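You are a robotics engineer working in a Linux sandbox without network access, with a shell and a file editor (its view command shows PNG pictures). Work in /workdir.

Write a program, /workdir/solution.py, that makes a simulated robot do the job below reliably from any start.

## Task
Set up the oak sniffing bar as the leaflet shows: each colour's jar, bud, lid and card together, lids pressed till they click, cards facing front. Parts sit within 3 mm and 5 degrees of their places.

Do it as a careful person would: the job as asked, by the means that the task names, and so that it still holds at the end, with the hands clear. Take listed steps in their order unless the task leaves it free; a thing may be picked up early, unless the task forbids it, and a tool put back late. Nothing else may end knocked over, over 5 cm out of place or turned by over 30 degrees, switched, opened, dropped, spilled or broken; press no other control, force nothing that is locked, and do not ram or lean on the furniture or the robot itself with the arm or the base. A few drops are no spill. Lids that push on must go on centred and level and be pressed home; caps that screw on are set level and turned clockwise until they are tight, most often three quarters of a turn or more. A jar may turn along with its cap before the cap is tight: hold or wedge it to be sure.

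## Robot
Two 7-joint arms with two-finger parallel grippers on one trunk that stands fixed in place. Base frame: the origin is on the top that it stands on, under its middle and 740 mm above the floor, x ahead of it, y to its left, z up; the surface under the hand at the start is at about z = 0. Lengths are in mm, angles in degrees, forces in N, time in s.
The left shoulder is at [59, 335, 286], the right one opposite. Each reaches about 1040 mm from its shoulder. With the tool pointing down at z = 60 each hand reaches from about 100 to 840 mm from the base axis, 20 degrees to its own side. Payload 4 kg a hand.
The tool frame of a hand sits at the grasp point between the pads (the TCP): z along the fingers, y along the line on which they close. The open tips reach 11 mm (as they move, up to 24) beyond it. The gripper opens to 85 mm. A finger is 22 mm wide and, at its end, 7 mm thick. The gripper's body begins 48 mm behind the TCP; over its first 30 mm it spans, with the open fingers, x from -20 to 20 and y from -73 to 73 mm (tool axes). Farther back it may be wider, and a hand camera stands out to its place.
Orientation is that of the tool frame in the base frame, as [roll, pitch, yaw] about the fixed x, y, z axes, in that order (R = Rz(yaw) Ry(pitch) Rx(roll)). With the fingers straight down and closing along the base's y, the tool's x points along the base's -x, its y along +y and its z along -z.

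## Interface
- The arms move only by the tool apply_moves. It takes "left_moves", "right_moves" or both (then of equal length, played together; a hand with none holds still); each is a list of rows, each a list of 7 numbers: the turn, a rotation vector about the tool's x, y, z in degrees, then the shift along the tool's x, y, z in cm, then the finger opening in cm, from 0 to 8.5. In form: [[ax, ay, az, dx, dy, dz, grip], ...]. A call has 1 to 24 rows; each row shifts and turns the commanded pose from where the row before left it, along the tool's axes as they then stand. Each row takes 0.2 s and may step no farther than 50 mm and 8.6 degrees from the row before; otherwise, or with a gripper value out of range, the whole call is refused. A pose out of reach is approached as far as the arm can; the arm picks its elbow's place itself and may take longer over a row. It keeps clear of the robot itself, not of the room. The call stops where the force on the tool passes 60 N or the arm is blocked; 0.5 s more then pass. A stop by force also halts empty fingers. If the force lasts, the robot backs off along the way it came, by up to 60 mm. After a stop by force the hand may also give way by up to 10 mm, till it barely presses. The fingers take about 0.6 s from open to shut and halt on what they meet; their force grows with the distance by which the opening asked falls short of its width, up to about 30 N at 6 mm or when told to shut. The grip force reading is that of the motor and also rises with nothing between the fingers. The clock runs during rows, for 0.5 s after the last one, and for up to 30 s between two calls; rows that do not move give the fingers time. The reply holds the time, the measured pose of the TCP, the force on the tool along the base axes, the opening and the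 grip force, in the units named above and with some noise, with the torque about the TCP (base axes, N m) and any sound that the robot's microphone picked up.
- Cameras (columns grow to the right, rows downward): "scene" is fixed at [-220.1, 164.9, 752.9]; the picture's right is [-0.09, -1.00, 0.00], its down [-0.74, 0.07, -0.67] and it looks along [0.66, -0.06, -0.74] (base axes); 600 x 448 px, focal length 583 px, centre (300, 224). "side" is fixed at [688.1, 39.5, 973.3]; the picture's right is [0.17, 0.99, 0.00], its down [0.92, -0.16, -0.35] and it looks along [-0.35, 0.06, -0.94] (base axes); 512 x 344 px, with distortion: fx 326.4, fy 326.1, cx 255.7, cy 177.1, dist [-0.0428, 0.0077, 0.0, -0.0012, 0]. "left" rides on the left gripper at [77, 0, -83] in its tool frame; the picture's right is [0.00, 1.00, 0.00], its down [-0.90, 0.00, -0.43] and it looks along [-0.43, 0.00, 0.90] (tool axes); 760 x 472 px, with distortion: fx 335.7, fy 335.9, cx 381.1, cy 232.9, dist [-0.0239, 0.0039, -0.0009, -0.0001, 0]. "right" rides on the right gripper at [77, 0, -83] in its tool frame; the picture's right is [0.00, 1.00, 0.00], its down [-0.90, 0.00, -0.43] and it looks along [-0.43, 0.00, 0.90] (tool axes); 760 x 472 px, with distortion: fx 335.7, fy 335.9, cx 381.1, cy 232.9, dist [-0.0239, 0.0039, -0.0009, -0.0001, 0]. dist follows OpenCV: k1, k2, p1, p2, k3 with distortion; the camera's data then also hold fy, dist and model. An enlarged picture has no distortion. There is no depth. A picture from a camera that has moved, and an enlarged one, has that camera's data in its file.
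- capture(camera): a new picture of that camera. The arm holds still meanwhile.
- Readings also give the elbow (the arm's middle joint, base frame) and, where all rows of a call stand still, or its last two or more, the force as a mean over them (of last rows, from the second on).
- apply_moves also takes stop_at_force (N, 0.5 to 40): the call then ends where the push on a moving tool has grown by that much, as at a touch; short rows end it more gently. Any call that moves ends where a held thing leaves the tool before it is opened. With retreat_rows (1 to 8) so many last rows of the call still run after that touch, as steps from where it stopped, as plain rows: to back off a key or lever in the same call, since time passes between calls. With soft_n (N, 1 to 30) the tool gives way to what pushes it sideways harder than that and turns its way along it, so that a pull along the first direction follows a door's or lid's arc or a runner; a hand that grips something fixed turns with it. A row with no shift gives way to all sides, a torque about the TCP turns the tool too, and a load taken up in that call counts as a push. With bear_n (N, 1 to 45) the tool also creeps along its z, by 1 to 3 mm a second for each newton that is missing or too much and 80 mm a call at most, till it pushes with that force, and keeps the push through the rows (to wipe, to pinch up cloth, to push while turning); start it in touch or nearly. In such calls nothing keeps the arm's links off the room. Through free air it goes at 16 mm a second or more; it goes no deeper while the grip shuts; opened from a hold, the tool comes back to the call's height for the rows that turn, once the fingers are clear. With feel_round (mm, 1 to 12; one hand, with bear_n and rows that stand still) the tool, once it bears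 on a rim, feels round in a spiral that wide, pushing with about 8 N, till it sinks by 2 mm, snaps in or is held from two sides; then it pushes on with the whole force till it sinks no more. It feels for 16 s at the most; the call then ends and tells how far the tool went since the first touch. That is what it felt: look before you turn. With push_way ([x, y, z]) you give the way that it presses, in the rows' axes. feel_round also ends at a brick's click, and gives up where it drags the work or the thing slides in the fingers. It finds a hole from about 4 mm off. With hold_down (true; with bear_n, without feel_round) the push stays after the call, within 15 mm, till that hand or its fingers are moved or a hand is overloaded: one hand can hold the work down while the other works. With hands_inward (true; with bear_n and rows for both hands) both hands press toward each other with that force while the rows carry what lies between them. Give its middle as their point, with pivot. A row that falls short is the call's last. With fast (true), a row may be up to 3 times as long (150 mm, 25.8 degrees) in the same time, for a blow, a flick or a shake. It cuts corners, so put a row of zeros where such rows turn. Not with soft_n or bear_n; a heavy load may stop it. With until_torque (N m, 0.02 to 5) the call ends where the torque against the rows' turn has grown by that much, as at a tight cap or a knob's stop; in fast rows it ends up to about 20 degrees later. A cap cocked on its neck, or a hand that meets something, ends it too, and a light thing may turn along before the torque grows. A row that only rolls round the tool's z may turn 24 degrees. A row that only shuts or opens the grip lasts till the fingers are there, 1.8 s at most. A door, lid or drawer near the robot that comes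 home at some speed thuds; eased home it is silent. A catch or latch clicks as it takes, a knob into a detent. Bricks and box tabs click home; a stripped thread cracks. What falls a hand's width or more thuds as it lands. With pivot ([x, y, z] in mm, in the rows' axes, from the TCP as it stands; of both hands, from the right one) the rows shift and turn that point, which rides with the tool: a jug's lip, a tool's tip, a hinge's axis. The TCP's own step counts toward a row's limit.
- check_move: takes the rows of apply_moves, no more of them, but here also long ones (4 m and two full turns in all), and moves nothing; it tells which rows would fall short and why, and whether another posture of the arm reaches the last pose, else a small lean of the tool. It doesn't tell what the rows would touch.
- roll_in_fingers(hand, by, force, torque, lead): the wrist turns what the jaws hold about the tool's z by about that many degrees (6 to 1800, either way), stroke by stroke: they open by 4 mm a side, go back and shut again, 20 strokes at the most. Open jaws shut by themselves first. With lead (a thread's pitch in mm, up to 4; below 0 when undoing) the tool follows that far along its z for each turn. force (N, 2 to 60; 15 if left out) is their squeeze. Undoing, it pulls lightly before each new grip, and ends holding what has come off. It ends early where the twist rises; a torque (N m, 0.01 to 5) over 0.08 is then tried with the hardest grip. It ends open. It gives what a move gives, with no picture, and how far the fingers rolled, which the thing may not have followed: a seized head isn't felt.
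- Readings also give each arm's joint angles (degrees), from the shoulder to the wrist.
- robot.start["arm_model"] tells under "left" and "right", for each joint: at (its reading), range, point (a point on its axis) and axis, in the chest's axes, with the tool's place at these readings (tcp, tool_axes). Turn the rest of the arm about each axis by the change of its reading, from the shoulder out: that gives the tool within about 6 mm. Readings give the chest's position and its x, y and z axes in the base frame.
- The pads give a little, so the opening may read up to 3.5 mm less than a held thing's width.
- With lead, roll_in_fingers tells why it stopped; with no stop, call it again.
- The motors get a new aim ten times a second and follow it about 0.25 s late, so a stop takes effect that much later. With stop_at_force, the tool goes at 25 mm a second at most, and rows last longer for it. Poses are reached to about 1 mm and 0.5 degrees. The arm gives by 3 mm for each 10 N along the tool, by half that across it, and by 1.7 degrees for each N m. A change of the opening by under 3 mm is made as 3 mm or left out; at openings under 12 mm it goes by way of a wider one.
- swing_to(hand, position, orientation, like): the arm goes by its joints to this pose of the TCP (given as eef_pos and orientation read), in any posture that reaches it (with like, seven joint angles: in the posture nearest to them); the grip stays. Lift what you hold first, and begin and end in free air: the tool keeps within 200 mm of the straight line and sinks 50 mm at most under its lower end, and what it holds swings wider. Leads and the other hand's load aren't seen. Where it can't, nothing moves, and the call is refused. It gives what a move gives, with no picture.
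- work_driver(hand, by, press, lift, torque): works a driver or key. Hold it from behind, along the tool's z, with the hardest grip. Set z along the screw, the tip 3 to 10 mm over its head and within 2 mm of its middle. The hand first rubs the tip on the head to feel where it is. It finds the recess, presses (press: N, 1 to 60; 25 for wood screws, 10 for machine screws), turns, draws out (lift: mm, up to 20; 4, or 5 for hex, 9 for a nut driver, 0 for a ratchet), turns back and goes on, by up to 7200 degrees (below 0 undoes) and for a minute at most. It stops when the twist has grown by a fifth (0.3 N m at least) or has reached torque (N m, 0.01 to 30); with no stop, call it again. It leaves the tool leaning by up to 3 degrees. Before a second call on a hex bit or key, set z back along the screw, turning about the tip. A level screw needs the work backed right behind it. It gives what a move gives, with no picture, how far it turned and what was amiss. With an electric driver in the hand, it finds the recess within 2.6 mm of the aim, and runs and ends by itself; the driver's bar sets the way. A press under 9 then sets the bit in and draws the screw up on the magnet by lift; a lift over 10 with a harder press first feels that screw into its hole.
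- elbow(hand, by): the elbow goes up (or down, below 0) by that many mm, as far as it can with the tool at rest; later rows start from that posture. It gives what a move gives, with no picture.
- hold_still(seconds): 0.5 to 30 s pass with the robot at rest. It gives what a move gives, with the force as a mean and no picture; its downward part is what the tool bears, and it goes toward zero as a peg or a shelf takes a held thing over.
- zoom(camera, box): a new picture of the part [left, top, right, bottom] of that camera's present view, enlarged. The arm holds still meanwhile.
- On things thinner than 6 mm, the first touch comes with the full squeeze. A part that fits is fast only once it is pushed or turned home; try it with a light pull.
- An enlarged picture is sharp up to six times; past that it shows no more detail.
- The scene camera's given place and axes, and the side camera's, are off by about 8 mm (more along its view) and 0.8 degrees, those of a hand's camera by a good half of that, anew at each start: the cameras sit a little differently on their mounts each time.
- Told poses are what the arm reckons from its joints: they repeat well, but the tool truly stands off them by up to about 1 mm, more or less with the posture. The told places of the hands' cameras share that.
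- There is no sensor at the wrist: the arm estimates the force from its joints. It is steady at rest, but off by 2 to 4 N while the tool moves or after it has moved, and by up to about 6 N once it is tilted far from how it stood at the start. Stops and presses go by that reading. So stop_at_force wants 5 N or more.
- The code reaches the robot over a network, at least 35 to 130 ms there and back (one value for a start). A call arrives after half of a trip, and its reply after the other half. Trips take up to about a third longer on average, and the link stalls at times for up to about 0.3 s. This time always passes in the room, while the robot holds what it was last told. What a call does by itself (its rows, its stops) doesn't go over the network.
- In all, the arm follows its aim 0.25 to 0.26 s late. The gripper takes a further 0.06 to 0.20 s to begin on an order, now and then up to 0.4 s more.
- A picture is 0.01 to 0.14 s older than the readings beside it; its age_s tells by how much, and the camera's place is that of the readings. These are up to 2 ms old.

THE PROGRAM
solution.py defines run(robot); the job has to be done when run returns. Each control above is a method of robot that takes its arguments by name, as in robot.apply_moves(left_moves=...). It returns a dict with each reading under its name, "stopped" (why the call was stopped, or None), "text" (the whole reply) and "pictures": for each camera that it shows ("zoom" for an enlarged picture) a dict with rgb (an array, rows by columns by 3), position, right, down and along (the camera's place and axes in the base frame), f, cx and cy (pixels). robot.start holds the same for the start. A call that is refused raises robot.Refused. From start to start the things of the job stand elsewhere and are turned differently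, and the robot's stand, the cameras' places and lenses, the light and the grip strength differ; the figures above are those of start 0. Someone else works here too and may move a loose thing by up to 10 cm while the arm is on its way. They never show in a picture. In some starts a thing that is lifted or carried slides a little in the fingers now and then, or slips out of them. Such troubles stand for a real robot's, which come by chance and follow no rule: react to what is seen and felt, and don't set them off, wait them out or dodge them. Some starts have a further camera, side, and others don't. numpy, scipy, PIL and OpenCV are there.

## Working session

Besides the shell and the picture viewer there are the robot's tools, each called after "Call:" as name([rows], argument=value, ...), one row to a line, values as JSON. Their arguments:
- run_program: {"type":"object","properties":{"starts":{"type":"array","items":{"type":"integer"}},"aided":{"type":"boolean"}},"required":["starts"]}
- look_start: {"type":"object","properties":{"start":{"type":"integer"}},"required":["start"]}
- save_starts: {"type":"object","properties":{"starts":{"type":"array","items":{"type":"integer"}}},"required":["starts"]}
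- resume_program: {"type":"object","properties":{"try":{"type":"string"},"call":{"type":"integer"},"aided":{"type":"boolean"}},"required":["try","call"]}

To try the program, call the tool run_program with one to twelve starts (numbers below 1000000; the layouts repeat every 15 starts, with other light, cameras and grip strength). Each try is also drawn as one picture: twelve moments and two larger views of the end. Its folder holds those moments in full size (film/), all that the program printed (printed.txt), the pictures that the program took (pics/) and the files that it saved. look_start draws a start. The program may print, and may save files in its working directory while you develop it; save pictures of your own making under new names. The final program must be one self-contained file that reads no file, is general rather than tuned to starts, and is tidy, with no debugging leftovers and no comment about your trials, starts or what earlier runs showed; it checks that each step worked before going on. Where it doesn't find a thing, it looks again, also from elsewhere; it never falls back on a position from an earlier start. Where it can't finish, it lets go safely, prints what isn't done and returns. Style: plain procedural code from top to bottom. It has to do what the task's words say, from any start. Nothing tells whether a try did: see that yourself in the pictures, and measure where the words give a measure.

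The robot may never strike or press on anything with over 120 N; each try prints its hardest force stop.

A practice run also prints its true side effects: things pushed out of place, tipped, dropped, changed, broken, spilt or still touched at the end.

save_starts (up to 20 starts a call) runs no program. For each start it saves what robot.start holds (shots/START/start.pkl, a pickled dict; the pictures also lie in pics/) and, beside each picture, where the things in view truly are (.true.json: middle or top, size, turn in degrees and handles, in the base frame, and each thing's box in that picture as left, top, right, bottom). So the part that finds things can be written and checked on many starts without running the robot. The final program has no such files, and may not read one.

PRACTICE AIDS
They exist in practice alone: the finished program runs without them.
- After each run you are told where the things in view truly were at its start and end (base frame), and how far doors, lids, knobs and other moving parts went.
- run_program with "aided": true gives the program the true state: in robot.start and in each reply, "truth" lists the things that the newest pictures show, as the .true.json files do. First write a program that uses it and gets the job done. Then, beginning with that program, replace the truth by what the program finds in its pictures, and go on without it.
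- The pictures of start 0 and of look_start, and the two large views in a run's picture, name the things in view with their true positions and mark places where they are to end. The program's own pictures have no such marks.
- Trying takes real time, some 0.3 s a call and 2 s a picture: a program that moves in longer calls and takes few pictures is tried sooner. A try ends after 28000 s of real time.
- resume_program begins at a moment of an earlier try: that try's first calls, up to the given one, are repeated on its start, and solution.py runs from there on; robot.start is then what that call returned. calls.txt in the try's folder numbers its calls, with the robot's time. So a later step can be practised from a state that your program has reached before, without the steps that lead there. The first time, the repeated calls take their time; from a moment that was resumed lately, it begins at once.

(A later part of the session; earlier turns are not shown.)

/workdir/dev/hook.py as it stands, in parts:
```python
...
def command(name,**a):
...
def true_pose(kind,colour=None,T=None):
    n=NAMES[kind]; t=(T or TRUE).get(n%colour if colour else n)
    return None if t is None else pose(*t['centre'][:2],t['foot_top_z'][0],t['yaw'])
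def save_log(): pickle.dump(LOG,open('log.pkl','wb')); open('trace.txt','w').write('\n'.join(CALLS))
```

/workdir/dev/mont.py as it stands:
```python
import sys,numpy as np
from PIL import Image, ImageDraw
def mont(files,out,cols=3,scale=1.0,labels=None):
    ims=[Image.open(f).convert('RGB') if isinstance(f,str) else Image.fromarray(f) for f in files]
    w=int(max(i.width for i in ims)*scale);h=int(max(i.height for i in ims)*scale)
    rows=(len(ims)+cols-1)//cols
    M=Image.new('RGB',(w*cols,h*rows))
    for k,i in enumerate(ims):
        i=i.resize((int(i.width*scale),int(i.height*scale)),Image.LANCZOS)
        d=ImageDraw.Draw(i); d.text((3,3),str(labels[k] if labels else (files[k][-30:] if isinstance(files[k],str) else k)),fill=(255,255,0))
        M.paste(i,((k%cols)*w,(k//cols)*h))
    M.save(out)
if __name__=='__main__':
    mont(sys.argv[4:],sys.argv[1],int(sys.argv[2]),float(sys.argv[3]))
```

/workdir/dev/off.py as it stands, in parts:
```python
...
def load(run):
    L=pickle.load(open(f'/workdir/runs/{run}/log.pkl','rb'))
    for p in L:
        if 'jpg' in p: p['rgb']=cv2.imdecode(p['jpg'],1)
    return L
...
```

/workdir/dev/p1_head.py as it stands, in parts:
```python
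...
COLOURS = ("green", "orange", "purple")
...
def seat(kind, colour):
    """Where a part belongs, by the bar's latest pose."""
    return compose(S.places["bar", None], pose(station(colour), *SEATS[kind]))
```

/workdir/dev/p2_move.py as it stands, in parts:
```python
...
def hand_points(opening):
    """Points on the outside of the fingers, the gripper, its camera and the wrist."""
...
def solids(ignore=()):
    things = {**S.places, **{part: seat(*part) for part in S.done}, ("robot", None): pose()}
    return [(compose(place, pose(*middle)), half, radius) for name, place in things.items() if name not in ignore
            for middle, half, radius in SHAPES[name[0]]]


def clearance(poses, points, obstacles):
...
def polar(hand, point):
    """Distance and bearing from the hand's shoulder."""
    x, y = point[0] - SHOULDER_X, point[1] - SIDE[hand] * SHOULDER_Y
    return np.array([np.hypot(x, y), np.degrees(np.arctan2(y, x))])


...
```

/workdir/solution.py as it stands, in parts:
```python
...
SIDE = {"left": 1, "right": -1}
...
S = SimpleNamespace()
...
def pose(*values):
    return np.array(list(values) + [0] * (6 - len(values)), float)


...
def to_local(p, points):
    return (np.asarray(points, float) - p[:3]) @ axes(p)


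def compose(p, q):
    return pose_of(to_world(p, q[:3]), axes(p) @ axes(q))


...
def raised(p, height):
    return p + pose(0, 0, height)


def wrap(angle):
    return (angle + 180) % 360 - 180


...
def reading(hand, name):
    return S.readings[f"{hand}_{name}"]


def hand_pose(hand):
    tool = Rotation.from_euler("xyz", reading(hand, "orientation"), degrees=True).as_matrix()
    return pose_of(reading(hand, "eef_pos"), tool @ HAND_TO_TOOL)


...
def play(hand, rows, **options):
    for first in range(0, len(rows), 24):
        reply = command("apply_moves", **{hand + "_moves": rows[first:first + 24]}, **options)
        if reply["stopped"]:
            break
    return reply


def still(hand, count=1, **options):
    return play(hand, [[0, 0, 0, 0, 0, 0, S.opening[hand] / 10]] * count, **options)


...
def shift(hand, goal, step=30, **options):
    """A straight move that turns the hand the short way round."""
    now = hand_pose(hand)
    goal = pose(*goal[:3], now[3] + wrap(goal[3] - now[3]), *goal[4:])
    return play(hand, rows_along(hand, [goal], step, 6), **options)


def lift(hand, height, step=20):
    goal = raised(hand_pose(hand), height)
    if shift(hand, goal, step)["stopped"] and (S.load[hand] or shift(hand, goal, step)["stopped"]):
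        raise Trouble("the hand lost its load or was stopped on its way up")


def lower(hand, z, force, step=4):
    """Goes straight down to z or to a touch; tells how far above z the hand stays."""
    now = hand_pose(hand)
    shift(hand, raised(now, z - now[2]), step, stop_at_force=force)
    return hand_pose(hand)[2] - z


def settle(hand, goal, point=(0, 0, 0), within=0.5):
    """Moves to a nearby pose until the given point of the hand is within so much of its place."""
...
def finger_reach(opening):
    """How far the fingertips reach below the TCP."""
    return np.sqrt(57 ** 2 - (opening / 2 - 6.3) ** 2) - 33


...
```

Call:
resume_program(try="031_start3", call=205)

```text
start 3: the program ran to its end; ended at 475 s after 163 calls; force stops 0; side effects: none; picture: runs/041_start3/film.png
truly, at the start (base frame, mm): oak jar bar middle [302.0, -53.0, 14.0], turned -64.0 degrees; green sniffing jar middle [-6.0, 116.0, 26.0], turned -29.0 degrees; green bud middle [336.0, -415.0, 14.0], turned 14.0 degrees; green name card middle [528.0, -175.0, 63.0], turned -9.0 degrees; orange sniffing jar middle [136.0, 130.0, 26.0], turned -39.0 degrees; orange bud middle [297.0, -327.0, 14.0], turned 28.0 degrees; orange name card middle [534.0, -138.0, 63.0], turned -9.0 degrees; purple sniffing jar middle [93.0, -53.0, 26.0], turned -45.0 degrees; purple bud middle [316.0, -371.0, 14.0], turned 42.0 degrees; purple name card middle [522.0, -213.0, 63.0], turned -9.0 degrees; green lens lid middle [297.0, 169.0, 8.0], turned -51.0 degrees; orange lens lid middle [53.0, 188.0, 8.0], turned -53.0 degrees; purple lens lid middle [150.0, 260.0, 8.0], turned -56.0 degrees; leaflet middle [509.0, 195.0, 133.0], turned -49.0 degrees; card holder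 middle [528.0, -177.0, 13.0], turned -9.0 degrees; sample tray middle [316.0, -371.0, 4.0], turned -66.0 degrees
truly, at the end (base frame, mm): oak jar bar middle [302.0, -53.0, 14.0], turned -64.0 degrees; green sniffing jar middle [252.0, 29.0, 41.0], turned -62.0 degrees; green bud middle [252.0, 29.0, 45.0], turned 117.0 degrees; green name card middle [528.0, -175.0, 63.0], turned -9.0 degrees; orange sniffing jar middle [295.0, -56.0, 41.0], turned -102.0 degrees; orange bud middle [299.0, -56.0, 45.0], turned 115.0 degrees; orange name card middle [534.0, -138.0, 63.0], turned -9.0 degrees; purple sniffing jar middle [339.0, -142.0, 41.0], turned -97.0 degrees; purple bud middle [316.0, -371.0, 14.0], turned 42.0 degrees; purple name card middle [522.0, -213.0, 63.0], turned -9.0 degrees; green lens lid middle [297.0, 169.0, 8.0], turned -51.0 degrees; orange lens lid middle [53.0, 188.0, 8.0], turned -53.0 degrees; purple lens lid middle [150.0, 260.0, 8.0], turned -56.0 degrees; card holder middle [528.0, -177.0, 13.0], turned -9.0 degrees; sample tray middle [316.0, -371.0, 4.0], turned -66.0 degrees; leaflet middle [509.0, 195.0, 133.0], turned -49.0 degrees
3 3.2 30.4/0.1 [ 0 -1  0] | 5 4.5 30.0/0.0 [ 2 -2 -1] | 6 6.2 30.0/0.1 [ 1 -2  0] | 7 6.5 31.2/0.1 [ 1 -1  2] | 8 7.9 30.4/0.1 [2 0 1] | 10 9.4 27.6/0.1 [ 0 -2  0] | 12 11.9 31.2/0.1 [ 1  0 -1] | 14 14.4 30.8/0.1 [ 0 -2  0] | 17 16.5 27.2/0.0 [-1  0  0] | 20 19.9 30.8/0.1 [-1  0  1] | 24 23.8 30.0/0.1 [ 0 -1  0] | 28 26.9 29.3/0.0 [ 0 -2  1] | 
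3 -12.2 30.4/0.0 [ 0 -2  0] | 5 -5.3 29.5/0.1 [ 1 -1  0] | 6 -0.9 30.4/0.0 [-1  0  1] | 7 0.4 29.5/0.0 [-1  0  1] | 8 2.4 30.4/0.0 [-1  1  1] | 10 4.1 29.5/0.1 [ 1  1 -1] | 12 5.3 29.3/0.1 [ 2 -1  0] | 14 6.8 30.4/0.0 [ 0 -1  2] | 17 8.2 30.4/0.2 [0 0 2] | 20 11.4 27.6/0.0 [-1 -1 -1] | 24 13.3 30.4/0.0 [ 0 -1  2] | 28 16.7 30.4/0.1 [0 0 3] |
```

```bash
cd /workdir && ls runs/041_start3/film; awk '{$2="";print}' runs/041_start3/trace.txt | sed -n 1,60p | cut -c1-110 | awk 'NR<8||NR>44'
```

```text
00_295s.png
01_311s.png
02_329s.png
03_347s.png
04_365s.png
05_384s.png
06_384s.png
07_405s.png
08_427s.png
09_450s.png
10_474s.png
11_475s.png
1  r [ 315.7 -371.4 133.4 -136.3 0. 0. ] gap 33.6/0.1 ask 34.0 F[0.6, -1.8, -0.3]
2  r [ 315.7 -371.3 133.3 -136.3 0. -0.1] gap 3.2/0.0 ask 4.0 F[0.6, -1.7, -0.3]
3  r [ 337.6 -141.2 130.7 -149.6 -0.2 -0. ] gap 3.2/0.1 ask 4.0 F[0.8, 0.4, 0.7]
4  r [ 338.8 -142.2 96.2 -150.2 0.2 0.1] gap 3.2/0.0 ask 4.0 F[1.8, -3.1, 0.3]
5  r [ 338.8 -142.3 96.3 -150.2 0.2 -0. ] gap 3.2/0.0 ask 4.0 F[1.4, -3.1, -0.3]
6  r [ 338.5 -142.1 88.3 -150.2 0.2 -0. ] gap 3.2/0.0 ask 4.0 F[1.1, -1.0, 0.5]
7  r [ 338.3 -142.1 88. -149.6 0.2 0. ] gap 3.2/0.0 ask 4.0 F[0.1, -0.8, 0.2]
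45  r [ 338.3 -141.7 74.7 -149.9 -0.1 0.1] gap 4.8/0.1 ask 4.0 F[-0.9, 0.0, -0.1]
46  r [ 338.1 -142.3 70.6 -149.9 -0.1 0.1] gap 4.8/0.0 ask 4.0 F[-1.1, -0.1, 0.1]
47  r [ 338. -142.2 70.8 -149.9 -0.1 0.1] gap 4.8/0.1 ask 4.0 F[-1.0, -0.1, 0.1]
48  r [ 338.2 -141.9 71.1 -150.3 0.2 -0.2] gap 30.8/0.1 ask 30.0 F[-0.9, 0.0, 0.9]
49  r [ 338.1 -142.1 71. -150.3 0.1 -0.2] gap 4.8/0.1 ask 4.0 F[-1.1, -0.4, -0.5]
50  r [ 338.8 -141.3 67.1 -149.9 -0.1 0. ] gap 4.8/0.1 ask 4.0 F[-0.7, -1.1, -0.6]
51  r [ 338.3 -142.2 66.8 -149.9 -0.1 0. ] gap 4.8/0.1 ask 4.0 F[-0.6, -1.5, -0.3]
52  r [ 338.3 -142.2 66.9 -149.9 -0.1 0. ] gap 4.8/0.0 ask 4.0 F[-0.7, -1.5, -0.2]
53  r [ 338.2 -142.2 67.2 -149.9 -0.2 -0. ] gap 30.0/0.1 ask 30.0 F[0.3, -0.7, 0.5]
54  r [ 338.7 -142.2 66.9 -149.9 -0.2 -0. ] gap 3.2/0.1 ask 4.0 F[-0.4, -0.9, -0.9]
55  r [ 338.1 -142. 62.6 -150.4 0.5 0.1] gap 3.2/0.1 ask 4.0 F[1.2, -1.9, -0.6]
56  r [ 339.3 -142.2 63.6 -149.9 -0.2 0. ] gap 3.2/0.1 ask 4.0 F[1.1, -1.6, -1.4]
57  r [ 339. -142.4 64.1 -149.9 -0.4 -0.1] gap 29.3/0.0 ask 30.0 F[-0.2, -2.3, 0.7]
58  r [ 339.3 -142.3 63.4 -149.9 -0.4 -0.1] gap 3.2/0.0 ask 4.0 F[0.3, -2.6, 0.2]
59  r [ 338.9 -142. 124.2 -149.9 -0.3 -0.1] gap 3.2/0.1 ask 4.0 F[1.2, -0.3, 0.3]
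60  r [ 330.8 -146.8 133.2 -150.1 24.7 -0. ] gap 3.2/0.1 ask 4.0 F[0.9, -1.4, -0.7]
```

View /workdir/runs/041_start3/film.png

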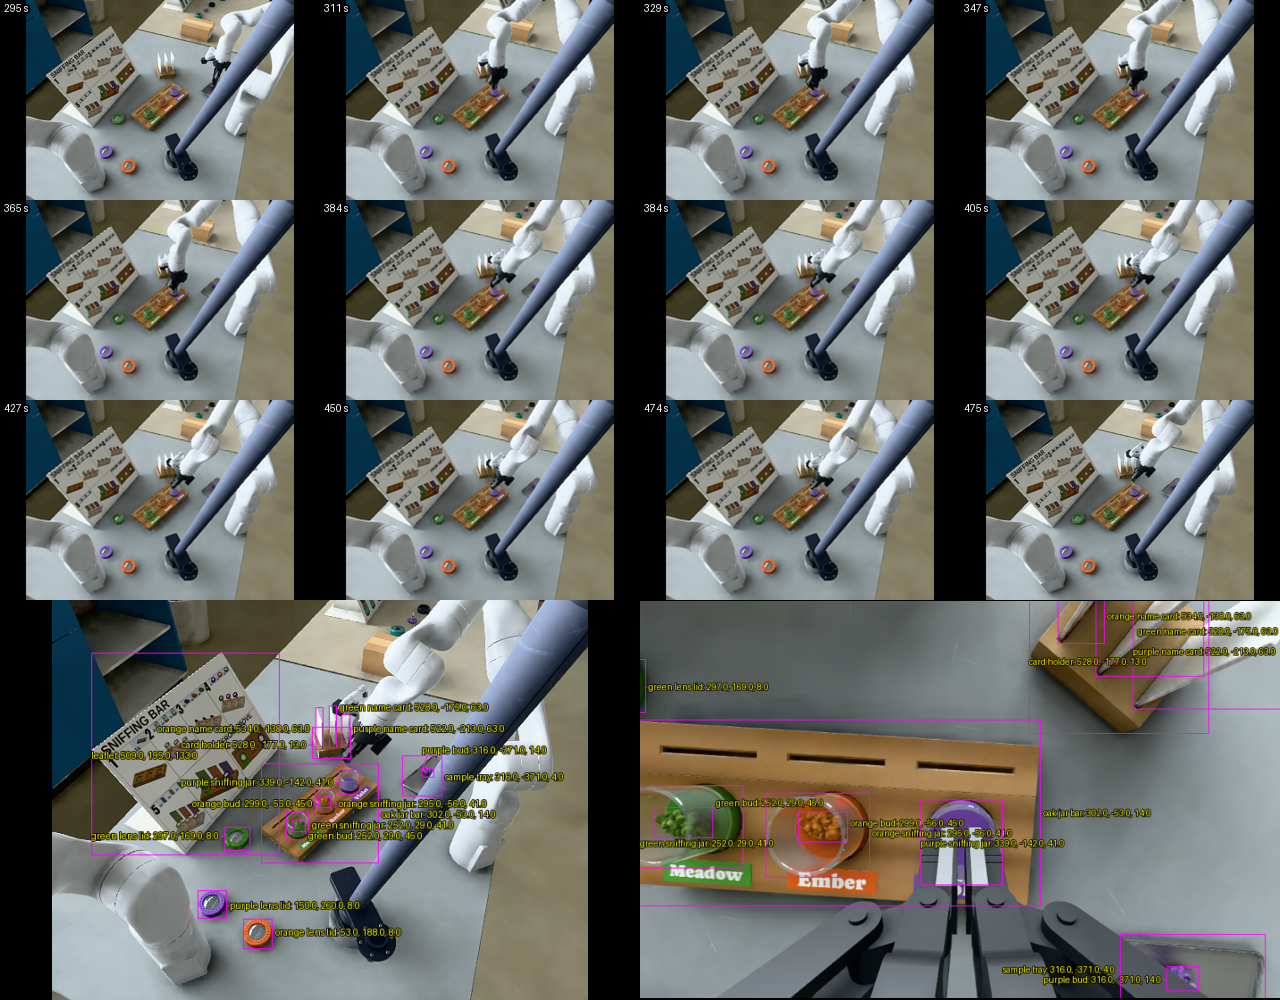

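```bash
cd /workdir && cat > dev/x2.py <<'E'

def run(robot):
    S.robot,S.readings,S.clicks=robot,robot.start,0
    S.opening={'right':34,'left':85}; S.load=dict.fromkeys(SIDE); S.places={}; S.done=set(); S.active=h='right'; S.mount=dict.fromkeys(SIDE,pose())
    def go(o,n=2):
        S.opening[h]=o; r=still(h,n)
        return '%.1f/%.1f'%(reading(h,'finger_gap'),reading(h,'finger_force'))
    lift(h,100,40)
    P=pose(338.5,-142,67,-150)
    def at(d): return compose(raised(P,-d),pose(0,0,finger_reach(21)))
    for o in (21.2,17,13):
        go(o); shift(h,at(-40)); settle(h,at(-5)); print(o)
        for d in (2,4,6,8,10,12,15,18,22,26):
            shift(h,at(d),2); print('%.1f'%(at(0)[2]-hand_pose(h)[2]),'%.1f/%.1f'%(reading(h,'finger_gap'),reading(h,'finger_force')),'z%.0f'%reading(h,'ft_force')[2],end=' | ')
            if d in(4,12,26): command('capture',camera=h)
        if o==13: go(24); command('capture',camera=h)
        go(4); lift(h,60); print()
    save_log()
E
cat dev/p[1-4]*.py dev/hook.py dev/x2.py > solution.py
```

```text
(no output)
```

Call:
resume_program(try="031_start3", call=205)

```text
start 3: the program ran to its end; ended at 358 s after 61 calls; force stops 2, the hardest at 66 N; side effects: none; picture: runs/042_start3/film.png
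truly, at the start (base frame, mm): oak jar bar middle [302.0, -53.0, 14.0], turned -64.0 degrees; green sniffing jar middle [-6.0, 116.0, 26.0], turned -29.0 degrees; green bud middle [336.0, -415.0, 14.0], turned 14.0 degrees; green name card middle [528.0, -175.0, 63.0], turned -9.0 degrees; orange sniffing jar middle [136.0, 130.0, 26.0], turned -39.0 degrees; orange bud middle [297.0, -327.0, 14.0], turned 28.0 degrees; orange name card middle [534.0, -138.0, 63.0], turned -9.0 degrees; purple sniffing jar middle [93.0, -53.0, 26.0], turned -45.0 degrees; purple bud middle [316.0, -371.0, 14.0], turned 42.0 degrees; purple name card middle [522.0, -213.0, 63.0], turned -9.0 degrees; green lens lid middle [297.0, 169.0, 8.0], turned -51.0 degrees; orange lens lid middle [53.0, 188.0, 8.0], turned -53.0 degrees; purple lens lid middle [150.0, 260.0, 8.0], turned -56.0 degrees; leaflet middle [509.0, 195.0, 133.0], turned -49.0 degrees; card holder middle [528.0, -177.0, 13.0], turned -9.0 degrees; sample tray middle [316.0, -371.0, 4.0], turned -66.0 degrees
truly, at the end (base frame, mm): oak jar bar middle [302.0, -53.0, 14.0], turned -64.0 degrees; green sniffing jar middle [252.0, 29.0, 41.0], turned -62.0 degrees; green bud middle [252.0, 29.0, 45.0], turned 117.0 degrees; green name card middle [528.0, -175.0, 63.0], turned -9.0 degrees; orange sniffing jar middle [295.0, -56.0, 41.0], turned -102.0 degrees; orange bud middle [299.0, -56.0, 45.0], turned 115.0 degrees; orange name card middle [534.0, -138.0, 63.0], turned -9.0 degrees; purple sniffing jar middle [338.0, -142.0, 41.0], turned -109.0 degrees; purple bud middle [316.0, -371.0, 14.0], turned 42.0 degrees; purple name card middle [522.0, -213.0, 63.0], turned -9.0 degrees; green lens lid middle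 [297.0, 169.0, 8.0], turned -51.0 degrees; orange lens lid middle [53.0, 188.0, 8.0], turned -53.0 degrees; purple lens lid middle [150.0, 260.0, 8.0], turned -56.0 degrees; card holder middle [528.0, -177.0, 13.0], turned -9.0 degrees; sample tray middle [316.0, -371.0, 4.0], turned -66.0 degrees; leaflet middle [509.0, 195.0, 133.0], turned -49.0 degrees
21.2
1.7 21.6/0.0 z-1 | 3.5 21.6/0.0 z0 | 5.7 21.6/0.1 z1 | 5.8 21.6/0.2 z5 | 5.8 21.6/0.0 z15 | 5.8 21.6/0.0 z32 | 5.8 21.6/0.0 z55 |   !! stopped 14 stopped in row 2 (right hand): the force on the tool passed its limit 
5.8 21.6/0.1 z2 | 5.9 21.6/0.5 z43 |   !! stopped 16 stopped in row 5 (right hand): the force on the tool passed its limit 
5.9 21.6/0.1 z4 | 
17
1.4 17.2/0.1 z1 | 3.9 17.2/0.1 z1 | 6.5 17.2/0.1 z-0 | 7.6 17.2/0.1 z-0 | 8.7 16.8/0.1 z3 | 10.0 16.8/0.0 z7 | 16.2 16.4/0.2 z6 | 18.0 16.4/0.0 z7 | 21.1 16.0/0.0 z10 | 25.0 15.3/0.0 z10 | 
13
2.2 12.7/0.1 z0 | 4.1 12.7/0.0 z0 | 6.0 12.7/0.3 z-0 | 8.3 12.7/0.0 z1 | 9.7 12.7/0.1 z-0 | 12.4 12.7/0.0 z1 | 14.5 12.7/0.0 z0 | 18.0 12.7/0.1 z0 | 21.8 12.7/0.0 z0 | 26.4 12.7/0.0 z-0 |
```

```bash
cd /workdir && cat > dev/x2.py <<'E'

def run(robot):
    S.robot,S.readings,S.clicks=robot,robot.start,0
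    S.opening={'right':34,'left':85}; S.load=dict.fromkeys(SIDE); S.places={}; S.done=set(); S.active=h='right'; S.mount=dict.fromkeys(SIDE,pose())
    def go(o,n=2):
        S.opening[h]=o; r=still(h,n)
        if r['stopped']: print('!!',o,COUNT['n'])
        return reading(h,'finger_force')
    def T():
        for t in command('capture',camera=h)['truth']:
            if t['name']=='purple bud': return pose(*t['centre'],t['yaw']),t['tilt']
    H=hand_pose(h)
    shift(h,raised(H,22))
    for tip in (19,20,18,19.5,20.5,19):
        t2,a2=T()
        goal=pose(*t2[:2],tip+finger_reach(14),t2[3]+180*round(wrap(H[3]-t2[3])/180))
        go(34); settle(h,raised(goal,15),within=.4); lower(h,H[2],8)
        for a in (23.5,22.5): go(a+3.2); go(a)
        go(26); shift(h,goal,4); shift(h,goal,4); out=[]
        for a in np.arange(18,11,-.8):
            go(a+3.2); f=go(a); out.append('%.1f/%.1f'%(reading(h,'finger_gap'),f))
            if f>1: break
        print('tip %.1f'%(hand_pose(h)[2]-finger_reach(14)),*out)
        lift(h,8); out=[]
        for w in (1,5,15,30):
            t1,a1=T(); out.append('z%d t%d f%.1f'%(t1[2]-14,a1,reading(h,'finger_force')))
            if t1[2]<16: break
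            command('hold_still',seconds=w)
        print('   ',out); lower(h,goal[2],6); go(26); lift(h,15)
    save_log()
E
cat dev/p[1-4]*.py dev/hook.py dev/x2.py > solution.py
```

```text
(no output)
```

Call:
resume_program(try="031_start3", call=205, aided=true)

```text
start 3: the program ran to its end; ended at 710 s after 225 calls; force stops 0; side effects: sb bud purple broken; picture: runs/043_start3/film.png
truly, at the start (base frame, mm): oak jar bar middle [302.0, -53.0, 14.0], turned -64.0 degrees; green sniffing jar middle [-6.0, 116.0, 26.0], turned -29.0 degrees; green bud middle [336.0, -415.0, 14.0], turned 14.0 degrees; green name card middle [528.0, -175.0, 63.0], turned -9.0 degrees; orange sniffing jar middle [136.0, 130.0, 26.0], turned -39.0 degrees; orange bud middle [297.0, -327.0, 14.0], turned 28.0 degrees; orange name card middle [534.0, -138.0, 63.0], turned -9.0 degrees; purple sniffing jar middle [93.0, -53.0, 26.0], turned -45.0 degrees; purple bud middle [316.0, -371.0, 14.0], turned 42.0 degrees; purple name card middle [522.0, -213.0, 63.0], turned -9.0 degrees; green lens lid middle [297.0, 169.0, 8.0], turned -51.0 degrees; orange lens lid middle [53.0, 188.0, 8.0], turned -53.0 degrees; purple lens lid middle [150.0, 260.0, 8.0], turned -56.0 degrees; leaflet middle [509.0, 195.0, 133.0], turned -49.0 degrees; card holder middle [528.0, -177.0, 13.0], turned -9.0 degrees; sample tray middle [316.0, -371.0, 4.0], turned -66.0 degrees
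truly, at the end (base frame, mm): oak jar bar middle [302.0, -53.0, 14.0], turned -64.0 degrees; green sniffing jar middle [252.0, 29.0, 41.0], turned -62.0 degrees; green bud middle [252.0, 29.0, 45.0], turned 117.0 degrees; green name card middle [528.0, -175.0, 63.0], turned -9.0 degrees; orange sniffing jar middle [295.0, -56.0, 41.0], turned -102.0 degrees; orange bud middle [299.0, -56.0, 45.0], turned 115.0 degrees; orange name card middle [534.0, -138.0, 63.0], turned -9.0 degrees; purple sniffing jar middle [338.0, -142.0, 41.0], turned -108.0 degrees; purple bud middle [315.0, -369.0, 14.0], turned 42.0 degrees; purple name card middle [522.0, -213.0, 63.0], turned -9.0 degrees; green lens lid middle [297.0, 169.0, 8.0], turned -51.0 degrees; orange lens lid middle [53.0, 188.0, 8.0], turned -53.0 degrees; purple lens lid middle [150.0, 260.0, 8.0], turned -56.0 degrees; sample tray middle [316.0, -371.0, 4.0], turned -66.0 degrees; card holder middle [528.0, -177.0, 13.0], turned -9.0 degrees
tip 18.8 17.6/0.0 17.6/0.1 16.4/0.0 15.5/0.1 14.4/0.0 14.0/0.9 13.6/2.5
    ['z8 t0 f2.4', 'z7 t0 f2.1', 'z7 t0 f2.3', 'z7 t0 f1.7']
tip 20.4 18.3/0.2 17.2/0.0 16.4/0.0 15.3/0.0 14.4/0.0 14.4/0.1 13.2/0.1 12.7/0.5 12.5/2.2
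    ['z8 t0 f2.6', 'z8 t0 f1.3', 'z8 t0 f1.7', 'z8 t0 f1.6']
tip 18.2 18.1/0.0 16.8/0.1 16.0/0.1 16.0/0.0 15.3/0.3 14.8/1.6
    ['z8 t0 f1.1', 'z8 t0 f1.4', 'z8 t0 f1.9', 'z8 t0 f1.8']
tip 19.3 18.3/0.0 17.6/0.0 16.4/0.0 15.5/0.1 14.4/0.0 14.4/0.0 13.6/0.8 9.9/28.1
    ['z0 t0 f0.0']
tip 20.3 18.1/0.0 17.2/0.2 16.0/0.1 16.0/0.1 15.3/0.1 14.4/0.0 13.2/0.1 12.5/0.0 11.2/0.1
    ['z0 t0 f0.2']
tip 18.5 18.3/0.2 17.2/0.1 16.4/0.0 15.3/0.0 15.3/0.0 14.4/0.0 13.2/0.1 12.5/0.1 11.6/0.6
    ['z8 t0 f0.6', 'z8 t0 f0.9', 'z7 t0 f0.5', 'z7 t0 f0.4']
```

```bash
cd /workdir && cat > /tmp/a.py <<'E'
exec(open('dev/off.py').read())
import json
def truth(s):
    T={}
    for f in glob.glob(f'shots/{s}/pics/*.true.json'):
        for t in json.load(open(f))['things']: T[t['name']]=t
    return T
for s in range(15):
    T=truth(s); S.places={}; S.done=set()
    for k in('bar','leaflet','holder'):
        p=true_pose(k,T=T)
        if p is not None: S.places[k,None]=p
    for c in COLOURS:
        for k in('card','lid'):
            p=true_pose(k,c,T)
            if p is not None: S.places[k,c]=p
        S.done.add(('jar',c))
    out=[]
    for c in COLOURS:
        b=true_pose('bud',c,T)
        if b is None: out.append('?'); continue
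        st=seat('bud',c); o=''
        room=lambda P,ign:max(clearance([raised(P+pose(0,0,40,t),z) for z in(0,30,60,90)],hand_points(30),solids(ign)) for t in(0,180))
        for h in SIDE: o+=' %s%d/%d'%(h[0],polar(h,b)[0],polar(h,st)[0])
        out.append(o+' r%d/%d'%(room(b,[]),room(st,[('jar',c)])))
    print(s,' |'.join(out))
E
python /tmp/a.py
```

```text
0  l308/491 r363/641 r2/24 | l241/438 r456/551 r65/24 | l272/400 r410/463 r31/24
1  l803/372 r361/385 r78/24 | l731/450 r268/411 r134/24 | l767/534 r314/456 r108/24
2  l855/394 r437/380 r134/24 | l768/476 r417/405 r55/24 | l811/562 r424/450 r88/24
3  l794/356 r288/408 r152/24 | l698/452 r237/360 r80/24 | l746/547 r259/334 r118/24
4  l874/415 r411/360 r101/24 | l786/505 r326/365 r88/24 | l830/597 r368/394 r90/24
5  l707/363 r266/411 r112/24 | l668/459 r171/377 r56/24 | l686/555 r219/367 r102/24
6  l774/391 r363/395 r56/24 | l685/486 r294/378 r67/24 | l729/582 r327/385 r73/24
7  l682/396 r199/591 r77/24 | l590/465 r217/535 r91/24 | l635/543 r202/491 r81/24
8  l789/386 r333/339 r116/24 | l698/471 r264/335 r95/24 | l744/560 r296/357 r115/24
9  l792/386 r416/417 r44/24 | l707/482 r337/404 r66/24 | l750/578 r376/413 r52/24
10  l730/394 r261/390 r116/24 | l640/482 r206/405 r80/24 | l685/572 r230/441 r117/24
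11  l834/402 r423/394 r76/24 | l740/497 r390/378 r17/24 | l787/593 r404/386 r37/24
12  l875/450 r488/344 r14/24 | l779/539 r423/362 r13/24 | l827/629 r454/404 r13/24
13  l761/354 r312/382 r130/24 | l685/447 r228/359 r113/24 | l722/541 r269/362 r131/24
14  l819/410 r385/387 r88/24 | l729/497 r312/407 r105/24 | l774/588 r347/447 r89/24
```

```bash
cd /workdir && cat > dev/x2.py <<'E'

def run(robot):
    S.robot,S.readings,S.clicks=robot,robot.start,0
    S.opening={'right':34,'left':85}; S.load=dict.fromkeys(SIDE); S.places={}; S.done=set(); S.active=h='right'; S.mount=dict.fromkeys(SIDE,pose())
    def go(*os):
        S.opening[h]=os[-1]; r=play(h,[[0]*6+[o/10] for o in os for _ in range(2)])
        if r['stopped']: print('!!',os,COUNT['n'])
        return reading(h,'finger_force')
    def T():
        for t in robot.capture(camera=h)['truth']:
            if t['name']=='purple bud': return pose(*t['centre'],t['yaw']),t['tilt']
    H=hand_pose(h); rng=np.random.default_rng(1)
    shift(h,raised(H,22)); t2,a2=T()
    for i in range(30):
        goal=pose(*t2[:2],H[2],t2[3]+180*round(wrap(H[3]-t2[3])/180))+pose(*rng.normal(0,.8,2),0,rng.normal(0,3))
        go(34); settle(h,raised(goal,20),within=.4); lower(h,H[2]-9,6,3); floor=hand_pose(h)[2]-finger_reach(34)
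        goal=hand_pose(h)*(1,1,0,1,0,0)
        shift(h,raised(goal,floor+5+finger_reach(22)),4)
        go(28,24.8,27.2,24,27.2,23.2,26.4,22.4,26)
        G=raised(goal,floor+16+finger_reach(13))
        for _ in range(4):
            shift(h,G,4)
            if abs(hand_pose(h)[2]-G[2])<.3: break
        tip=hand_pose(h)[2]-finger_reach(13)-floor; out=[]
        for a in np.arange(15,10.9,-.4):
            f=go(a+3.2,a); out.append('%.1f'%f)
            if f>.45: break
        g=reading(h,'finger_gap'); t0,a0=T() if 0 else (t2,a2)
        lift(h,30); shift(h,raised(H,40)+pose(60,0),20); settle(h,pose(*H[:2],G[2]+12,H[3])); f=reading(h,'finger_force'); t1,a1=T()
        lower(h,G[2]+1.2,6,3); go(a+4,a+1); lift(h,15); t2,a2=T(); d=to_local(t1,t2[:3])
        print('%.1f %.1f a%.1f g%.1f'%(floor,tip,a,g),*out[-3:],'f%.1f z%d t%d'%(f,t1[2]-26,a1),'d%.0f,%.0f,y%d'%(d[0],d[1],wrap(2*(t2[3]-t1[3]))/2))
    save_log()
E
cat dev/p[1-4]*.py dev/hook.py dev/x2.py > solution.py
```

```text
(no output)
```

Call:
resume_program(try="031_start3", call=205, aided=true)

```text
start 3: the program ran to its end; ended at 1262 s after 718 calls; force stops 0; side effects: none; picture: runs/044_start3/film.png
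truly, at the start (base frame, mm): oak jar bar middle [302.0, -53.0, 14.0], turned -64.0 degrees; green sniffing jar middle [-6.0, 116.0, 26.0], turned -29.0 degrees; green bud middle [336.0, -415.0, 14.0], turned 14.0 degrees; green name card middle [528.0, -175.0, 63.0], turned -9.0 degrees; orange sniffing jar middle [136.0, 130.0, 26.0], turned -39.0 degrees; orange bud middle [297.0, -327.0, 14.0], turned 28.0 degrees; orange name card middle [534.0, -138.0, 63.0], turned -9.0 degrees; purple sniffing jar middle [93.0, -53.0, 26.0], turned -45.0 degrees; purple bud middle [316.0, -371.0, 14.0], turned 42.0 degrees; purple name card middle [522.0, -213.0, 63.0], turned -9.0 degrees; green lens lid middle [297.0, 169.0, 8.0], turned -51.0 degrees; orange lens lid middle [53.0, 188.0, 8.0], turned -53.0 degrees; purple lens lid middle [150.0, 260.0, 8.0], turned -56.0 degrees; leaflet middle [509.0, 195.0, 133.0], turned -49.0 degrees; card holder middle [528.0, -177.0, 13.0], turned -9.0 degrees; sample tray middle [316.0, -371.0, 4.0], turned -66.0 degrees
truly, at the end (base frame, mm): oak jar bar middle [302.0, -53.0, 14.0], turned -64.0 degrees; green sniffing jar middle [252.0, 29.0, 41.0], turned -62.0 degrees; green bud middle [252.0, 29.0, 45.0], turned 117.0 degrees; green name card middle [528.0, -175.0, 63.0], turned -9.0 degrees; orange sniffing jar middle [295.0, -56.0, 41.0], turned -102.0 degrees; orange bud middle [299.0, -56.0, 45.0], turned 115.0 degrees; orange name card middle [534.0, -138.0, 63.0], turned -9.0 degrees; purple sniffing jar middle [338.0, -142.0, 41.0], turned -108.0 degrees; purple bud middle [316.0, -370.0, 14.0], turned 43.0 degrees; purple name card middle [522.0, -213.0, 63.0], turned -9.0 degrees; green lens lid middle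 [297.0, 169.0, 8.0], turned -51.0 degrees; orange lens lid middle [53.0, 188.0, 8.0], turned -53.0 degrees; purple lens lid middle [150.0, 260.0, 8.0], turned -56.0 degrees; sample tray middle [314.0, -369.0, 4.0], turned -66.0 degrees; card holder middle [528.0, -177.0, 13.0], turned -9.0 degrees
4.2 16.1 a12.6 g12.7 0.1 0.0 0.8 f0.8 z-1 t0 d-1,-0,y0
4.0 16.1 a13.0 g12.7 0.1 0.0 0.5 f0.1 z-2 t0 d-1,-1,y-1
3.9 15.5 a12.6 g12.7 0.0 0.3 1.3 f1.2 z-1 t0 d0,0,y0
4.1 16.2 a12.6 g13.2 0.1 0.4 0.6 f0.1 z0 t0 d1,-1,y1
4.3 16.0 a12.6 g12.5 0.1 0.0 0.5 f0.5 z0 t1 d0,0,y0
3.7 16.1 a13.4 g13.6 0.0 0.0 1.3 f0.7 z0 t0 d0,0,y0
4.2 15.8 a13.8 g13.6 0.0 0.0 0.8 f0.8 z0 t0 d-2,-1,y0
4.0 16.3 a13.0 g12.7 0.0 0.0 0.9 f0.1 z-12 t0 d1,-1,y-3
4.1 15.9 a13.0 g12.7 0.2 0.0 1.3 f0.9 z0 t0 d-1,1,y1
4.2 16.2 a13.0 g12.7 0.1 0.0 0.8 f0.4 z0 t0 d1,-1,y0
4.1 16.3 a12.6 g12.5 0.2 0.1 1.4 f0.6 z0 t0 d-1,-1,y0
4.2 16.6 a12.2 g12.5 0.2 0.2 1.3 f1.5 z-1 t1 d1,-1,y0
4.1 16.2 a13.4 g13.2 0.1 0.2 0.9 f1.4 z0 t0 d1,0,y0
4.1 16.0 a12.6 g12.7 0.0 0.1 0.9 f1.3 z0 t0 d-1,1,y0
4.0 15.8 a13.4 g13.2 0.0 0.0 0.6 f1.1 z0 t0 d-1,-1,y0
3.9 16.3 a13.0 g13.6 0.1 0.3 0.5 f0.2 z0 t0 d1,1,y0
4.1 15.5 a13.8 g13.6 0.0 0.1 1.1 f0.4 z0 t0 d0,-1,y0
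4.2 16.2 a12.6 g12.7 0.1 0.2 0.8 f0.9 z-1 t1 d-1,1,y0
4.1 16.0 a12.6 g12.7 0.0 0.1 1.7 f1.2 z0 t0 d1,1,y0
4.2 16.6 a13.0 g12.7 0.2 0.0 0.6 f1.1 z0 t0 d0,0,y0
3.9 16.3 a12.6 g12.5 0.1 0.1 0.9 f1.0 z-1 t0 d-1,-1,y0
4.0 16.5 a12.6 g12.7 0.1 0.3 0.8 f0.4 z0 t0 d0,0,y1
4.1 16.2 a13.0 g12.7 0.0 0.1 0.5 f0.4 z-1 t0 d1,-1,y2
4.0 16.1 a12.6 g12.7 0.1 0.1 1.2 f1.5 z-1 t0 d0,0,y0
4.1 15.9 a13.4 g13.6 0.1 0.2 0.9 f0.1 z-12 t60 d0,0,y0
4.6 15.8 a11.8 g12.0 0.0 0.2 1.2 f2.0 z-1 t60 d-1,1,y1
4.2 16.1 a12.2 g12.5 0.3 0.4 2.0 f1.4 z0 t60 d0,0,y1
4.1 16.1 a13.4 g13.6 0.1 0.1 0.8 f0.6 z0 t60 d-1,1,y-2
4.2 15.9 a12.6 g12.7 0.3 0.1 1.6 f0.8 z0 t60 d-2,1,y0
3.9 16.0 a13.0 g12.7 0.1 0.0 0.8 f1.3 z-1 t60 d1,1,y-1
```

```bash
cd /workdir && python - <<'E'
s=open('dev/x2.py').read()
a=s.index("        for a in np.arange(15,10.9,-.4):"); b=s.index("        g=reading(h,'finger_gap')")
s=s[:a]+"""        for a in np.arange(14.6,10.9,-.2):
            f=go(a+3.2,a); out.append('%.1f'%f)
            if f>.9:
                lift(h,6); still(h,3); f=reading(h,'finger_force'); out[-1]+='>%.1f'%f
                if f>.9: break
                shift(h,G,4)
"""+s[b:]
s=s.replace("range(30)","range(45)").replace("print('%.1f %.1f a%.1f g%.1f'%(floor,tip,a,g),*out[-3:],'f%.1f z%d t%d'%(f,t1[2]-26,a1),'d%.0f,%.0f,y%d'%(d[0],d[1],wrap(2*(t2[3]-t1[3]))/2))",
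"print('a%.1f'%a,*out[-2:],'f%.1f'%f,'LOST' if t1[2]<20 else '','OFF' if abs(d[:2]).max()>2 else '',end='|')")
open('dev/x2.py','w').write(s)
E
cat dev/p[1-4]*.py dev/hook.py dev/x2.py > solution.py
```

```text
(no output)
```

Call:
resume_program(try="031_start3", call=205, aided=true)

```text
start 3: the program ran to its end; ended at 2550 s after 1678 calls; force stops 0; side effects: sb bud purple broken; picture: runs/045_start3/film.png
truly, at the start (base frame, mm): oak jar bar middle [302.0, -53.0, 14.0], turned -64.0 degrees; green sniffing jar middle [-6.0, 116.0, 26.0], turned -29.0 degrees; green bud middle [336.0, -415.0, 14.0], turned 14.0 degrees; green name card middle [528.0, -175.0, 63.0], turned -9.0 degrees; orange sniffing jar middle [136.0, 130.0, 26.0], turned -39.0 degrees; orange bud middle [297.0, -327.0, 14.0], turned 28.0 degrees; orange name card middle [534.0, -138.0, 63.0], turned -9.0 degrees; purple sniffing jar middle [93.0, -53.0, 26.0], turned -45.0 degrees; purple bud middle [316.0, -371.0, 14.0], turned 42.0 degrees; purple name card middle [522.0, -213.0, 63.0], turned -9.0 degrees; green lens lid middle [297.0, 169.0, 8.0], turned -51.0 degrees; orange lens lid middle [53.0, 188.0, 8.0], turned -53.0 degrees; purple lens lid middle [150.0, 260.0, 8.0], turned -56.0 degrees; leaflet middle [509.0, 195.0, 133.0], turned -49.0 degrees; card holder middle [528.0, -177.0, 13.0], turned -9.0 degrees; sample tray middle [316.0, -371.0, 4.0], turned -66.0 degrees
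truly, at the end (base frame, mm): oak jar bar middle [302.0, -53.0, 14.0], turned -64.0 degrees; green sniffing jar middle [252.0, 29.0, 41.0], turned -62.0 degrees; green bud middle [252.0, 29.0, 45.0], turned 117.0 degrees; green name card middle [528.0, -175.0, 63.0], turned -9.0 degrees; orange sniffing jar middle [295.0, -56.0, 41.0], turned -102.0 degrees; orange bud middle [299.0, -56.0, 45.0], turned 115.0 degrees; orange name card middle [534.0, -138.0, 63.0], turned -9.0 degrees; purple sniffing jar middle [338.0, -142.0, 41.0], turned -108.0 degrees; purple bud middle [316.0, -371.0, 14.0], turned 43.0 degrees; purple name card middle [522.0, -213.0, 63.0], turned -9.0 degrees; green lens lid middle [297.0, 169.0, 8.0], turned -51.0 degrees; orange lens lid middle [53.0, 188.0, 8.0], turned -53.0 degrees; purple lens lid middle [150.0, 260.0, 8.0], turned -56.0 degrees; sample tray middle [312.0, -368.0, 4.0], turned -66.0 degrees; card holder middle [528.0, -177.0, 13.0], turned -9.0 degrees
a13.2 0.0 1.8>1.4 f0.6  |a12.4 0.1 1.1>1.4 f1.1  |a13.0 0.2 1.1>1.2 f1.3  |a11.6 0.4 1.5>2.2 f1.5  |a12.2 0.7 1.3>1.5 f1.0  |a11.0 0.1 0.0 f0.1 LOST |a11.0 0.1 0.1 f0.1 LOST |a11.0 0.4 0.1 f0.0 LOST |a11.0 0.1 0.0 f0.0 LOST |a11.0 0.0 0.0 f0.1 LOST |a11.0 0.0 0.4 f0.1  |a11.0 0.0 0.0 f0.0 LOST |a11.0 0.1 0.1 f0.1 LOST |a11.0 0.1 0.3 f0.8  |a11.0 0.1 0.4 f0.0 LOST |a11.0 0.4 0.0 f0.0 LOST |a11.0 0.1 0.0 f0.3  |a11.0 0.1 0.0 f0.0 LOST |a11.0 0.0 0.4 f0.4  |a11.0 0.2 0.1 f0.0 LOST |a11.0 0.0 0.4 f0.4  |a11.0 0.0 0.6 f0.6  |a11.0 0.4 0.8 f0.9  |a11.0 0.0 0.0 f0.0 LOST |a11.0 0.2 0.0 f0.0 LOST |a11.0 0.7 0.1 f0.4  |a11.0 0.0 0.1 f0.1 LOST |a11.0 1.3>0.6 0.0 f0.0 LOST OFF|a11.0 0.3 0.1 f0.4  OFF|a11.0 0.1 0.0 f0.1 LOST |a11.0 0.1 0.1 f0.6  |a11.0 0.1 0.2 f0.0 LOST |a11.0 0.1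 0.1 f0.1 LOST |a11.0 0.0 0.0 f0.0 LOST |a11.0 0.2 0.2 f0.1 LOST |a11.0 0.1 0.1 f0.1 LOST |a11.0 0.1 0.1 f0.4  |a11.0 0.1 0.1 f0.0 LOST |a11.0 0.0 0.0 f0.0 LOST |a11.0 0.0 0.0 f0.1 LOST |a11.0 0.0 0.1 f0.0 LOST |a11.0 0.2 0.1 f0.1 LOST |a11.0 0.1 0.1 f0.0 LOST |a11.0 0.0 0.9 f0.4  |a11.0 0.1 0.0 f0.0 LOST |
```

```bash
cd /workdir && awk '{$2="";print}' runs/045_start3/trace.txt | sed -n 76,200p | sed 's/ r \[ *[-0-9.]* *[-0-9.]* *\([-0-9.]*\).*\] gap/ z\1/; s/F\[[^,]*,[^,]*,/Fz/; s/\]//' | cut -c1-70 | paste - - - | column -t -s$'\t' | cut -c1-170
```

```text
bash: column: command not found
```

```bash
cd /workdir && awk '{$2="";print}' runs/045_start3/trace.txt | sed -n 66,175p | sed 's/ r \[ *[-0-9.]* *[-0-9.]* *\([-0-9.]*\).*\] gap/ z\1/; s/F\[.*\]//; s/ask /a/' | cut -c1-60 | tr '\n' '|'
```

```text
66  z53.5 34.4/0.0 a34.0 |67  z53.4 34.4/0.0 a34.0 |68  z53.5 34.4/0.0 a34.0 |69  z53.6 34.4/0.0 a34.0 |70  z27.4 34.4/0.1 a34.0  stopped in row 10 (right hand): th|71  z33.2 34.4/0.0 a34.0 |72  z33.3 26.5/0.0 a26.0 |73  z44.4 26.5/0.1 a26.0 |74  z44.2 14.4/0.1 a14.6 |75  z44.1 14.4/0.0 a14.4 |76  z44. 14.4/0.0 a14.2 |77  z44. 14.4/0.1 a14.0 |78  z43.8 14.4/0.0 a13.8 |79  z43.7 13.6/0.4 a13.6 |80  z43.7 13.6/0.3 a13.4 |81  z43.6 13.6/0.2 a13.2 |82  z43.6 13.2/1.1 a13.0 |83  z50.1 13.2/1.0 a13.0 |84  z50.1 13.2/1.2 a13.0 |85  z80.2 13.2/1.3 a13.0 |86  z73. 13.2/1.8 a13.0 |87  z56.2 13.2/1.4 a13.0 |88  z56.4 13.2/1.3 a13.0 |89  z45.5 13.2/1.9 a13.0 |90  z46.3 14.0/0.1 a14.0 |91  z60.9 14.0/0.0 a14.0 |92  z60.6 34.0/0.1 a34.0 |93  z53.6 34.0/0.1 a34.0 |94  z53.8 34.0/0.1 a34.0 |95  z53.8 34.0/0.1 a34.0 |96  z52.7 34.0/0.0 a34.0 |97  z53.7 34.0/0.0 a34.0 |98  z27.1 34.0/0.1 a34.0  stopped in row 10 (right hand): th|99  z33.1 34.0/0.0 a34.0 |100  z32.8 25.6/0.1 a26.0 |101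  z44.3 25.6/0.0 a26.0 |102  z44.2 14.8/0.1 a14.6 |103  z44.2 14.8/0.1 a14.4 |104  z44.1 14.8/0.0 a14.2 |105  z44. 13.6/0.0 a14.0 |106  z44. 13.6/0.1 a13.8 |107  z44. 13.6/0.0 a13.6 |108  z43.9 13.6/0.1 a13.4 |109  z43.9 13.6/0.6 a13.2 |110  z43.9 13.2/1.3 a13.0 |111  z50.2 13.2/0.7 a13.0 |112  z49.9 13.2/0.8 a13.0 |113  z44.8 13.2/1.5 a13.0 |114  z44.8 12.7/0.1 a12.8 |115  z44.8 12.7/0.1 a12.6 |116  z44.8 12.7/0.1 a12.4 |117  z44.7 12.0/0.7 a12.2 |118  z44.7 12.5/1.0 a12.0 |119  z50.8 12.5/0.3 a12.0 |120  z50.6 12.5/0.1 a12.0 |121  z44.6 12.5/1.3 a12.0 |122  z44.5 12.5/0.4 a11.8 |123  z44.5 12.0/1.5 a11.6 |124  z49.7 12.0/1.9 a11.6 |125  z49.7 12.0/2.2 a11.6 |126  z80.4 12.0/2.3 a11.6 |127  z72.6 12.0/1.2 a11.6 |128  z56.2 12.0/1.4 a11.6 |129  z56.4 12.0/1.6 a11.6 |130  z56.4 12.0/2.0 a11.6 |131  z55.1 12.0/1.9 a11.6 |132  z56.4 12.0/1.5 a11.6 |133  z45.6 12.0/1.7 a11.6 |134  z45.5 12.7/0.1 a12.6 |135  z60.6 12.7/0.0 a12.6 |136  z60.2 34.0/0.0 a34.0 |137  z53.7 34.0/0.1 a34.0 |138  z53.2 34.0/0.1 a34.0 |139  z53.4 34.0/0.0 a34.0 |140  z27.1 34.0/0.1 a34.0  stopped in row 10 (right hand): t|141  z33.3 34.0/0.1 a34.0 |142  z32.6 26.5/0.1 a26.0 |143  z43.9 26.5/0.0 a26.0 |144  z44. 14.4/0.1 a14.6 |145  z44. 14.4/0.1 a14.4 |146  z44. 14.4/0.0 a14.2 |147  z44. 13.6/0.1 a14.0 |148  z44. 13.6/0.1 a13.8 |149  z44. 13.6/0.0 a13.6 |150  z44. 13.6/0.0 a13.4 |151  z44. 13.6/0.0 a13.2 |152  z44. 12.7/0.9 a13.0 |153  z44.3 12.7/0.8 a12.8 |154  z44.3 13.2/0.1 a12.6 |155  z44.3 13.2/0.7 a12.4 |156  z44.3 12.5/1.3 a12.2 |157  z50.4 12.5/1.1 a12.2 |158  z50.4 12.5/1.5 a12.2 |159  z80.5 12.5/0.9 a12.2 |160  z72.2 12.5/1.2 a12.2 |161  z57. 12.5/0.9 a12.2 |162  z55.7 12.5/1.0 a12.2 |163  z45.8 12.5/1.1 a12.2 |164  z45.6 13.2/0.1 a13.2 |165  z60.8 13.2/0.1 a13.2 |166  z60.5 34.4/0.0 a34.0 |167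  z53.4 34.4/0.1 a34.0 |168  z27.2 34.4/0.1 a34.0  stopped in row 10 (right hand): t|169  z33.1 34.4/0.1 a34.0 |170  z32.7 26.5/0.0 a26.0 |171  z43.8 26.5/0.1 a26.0 |172  z44.7 26.5/0.0 a26.0 |173  z43.7 26.5/0.0 a26.0 |174  z44.6 26.5/0.0 a26.0 |175  z44.5 14.4/0.1 a14.6 |
```

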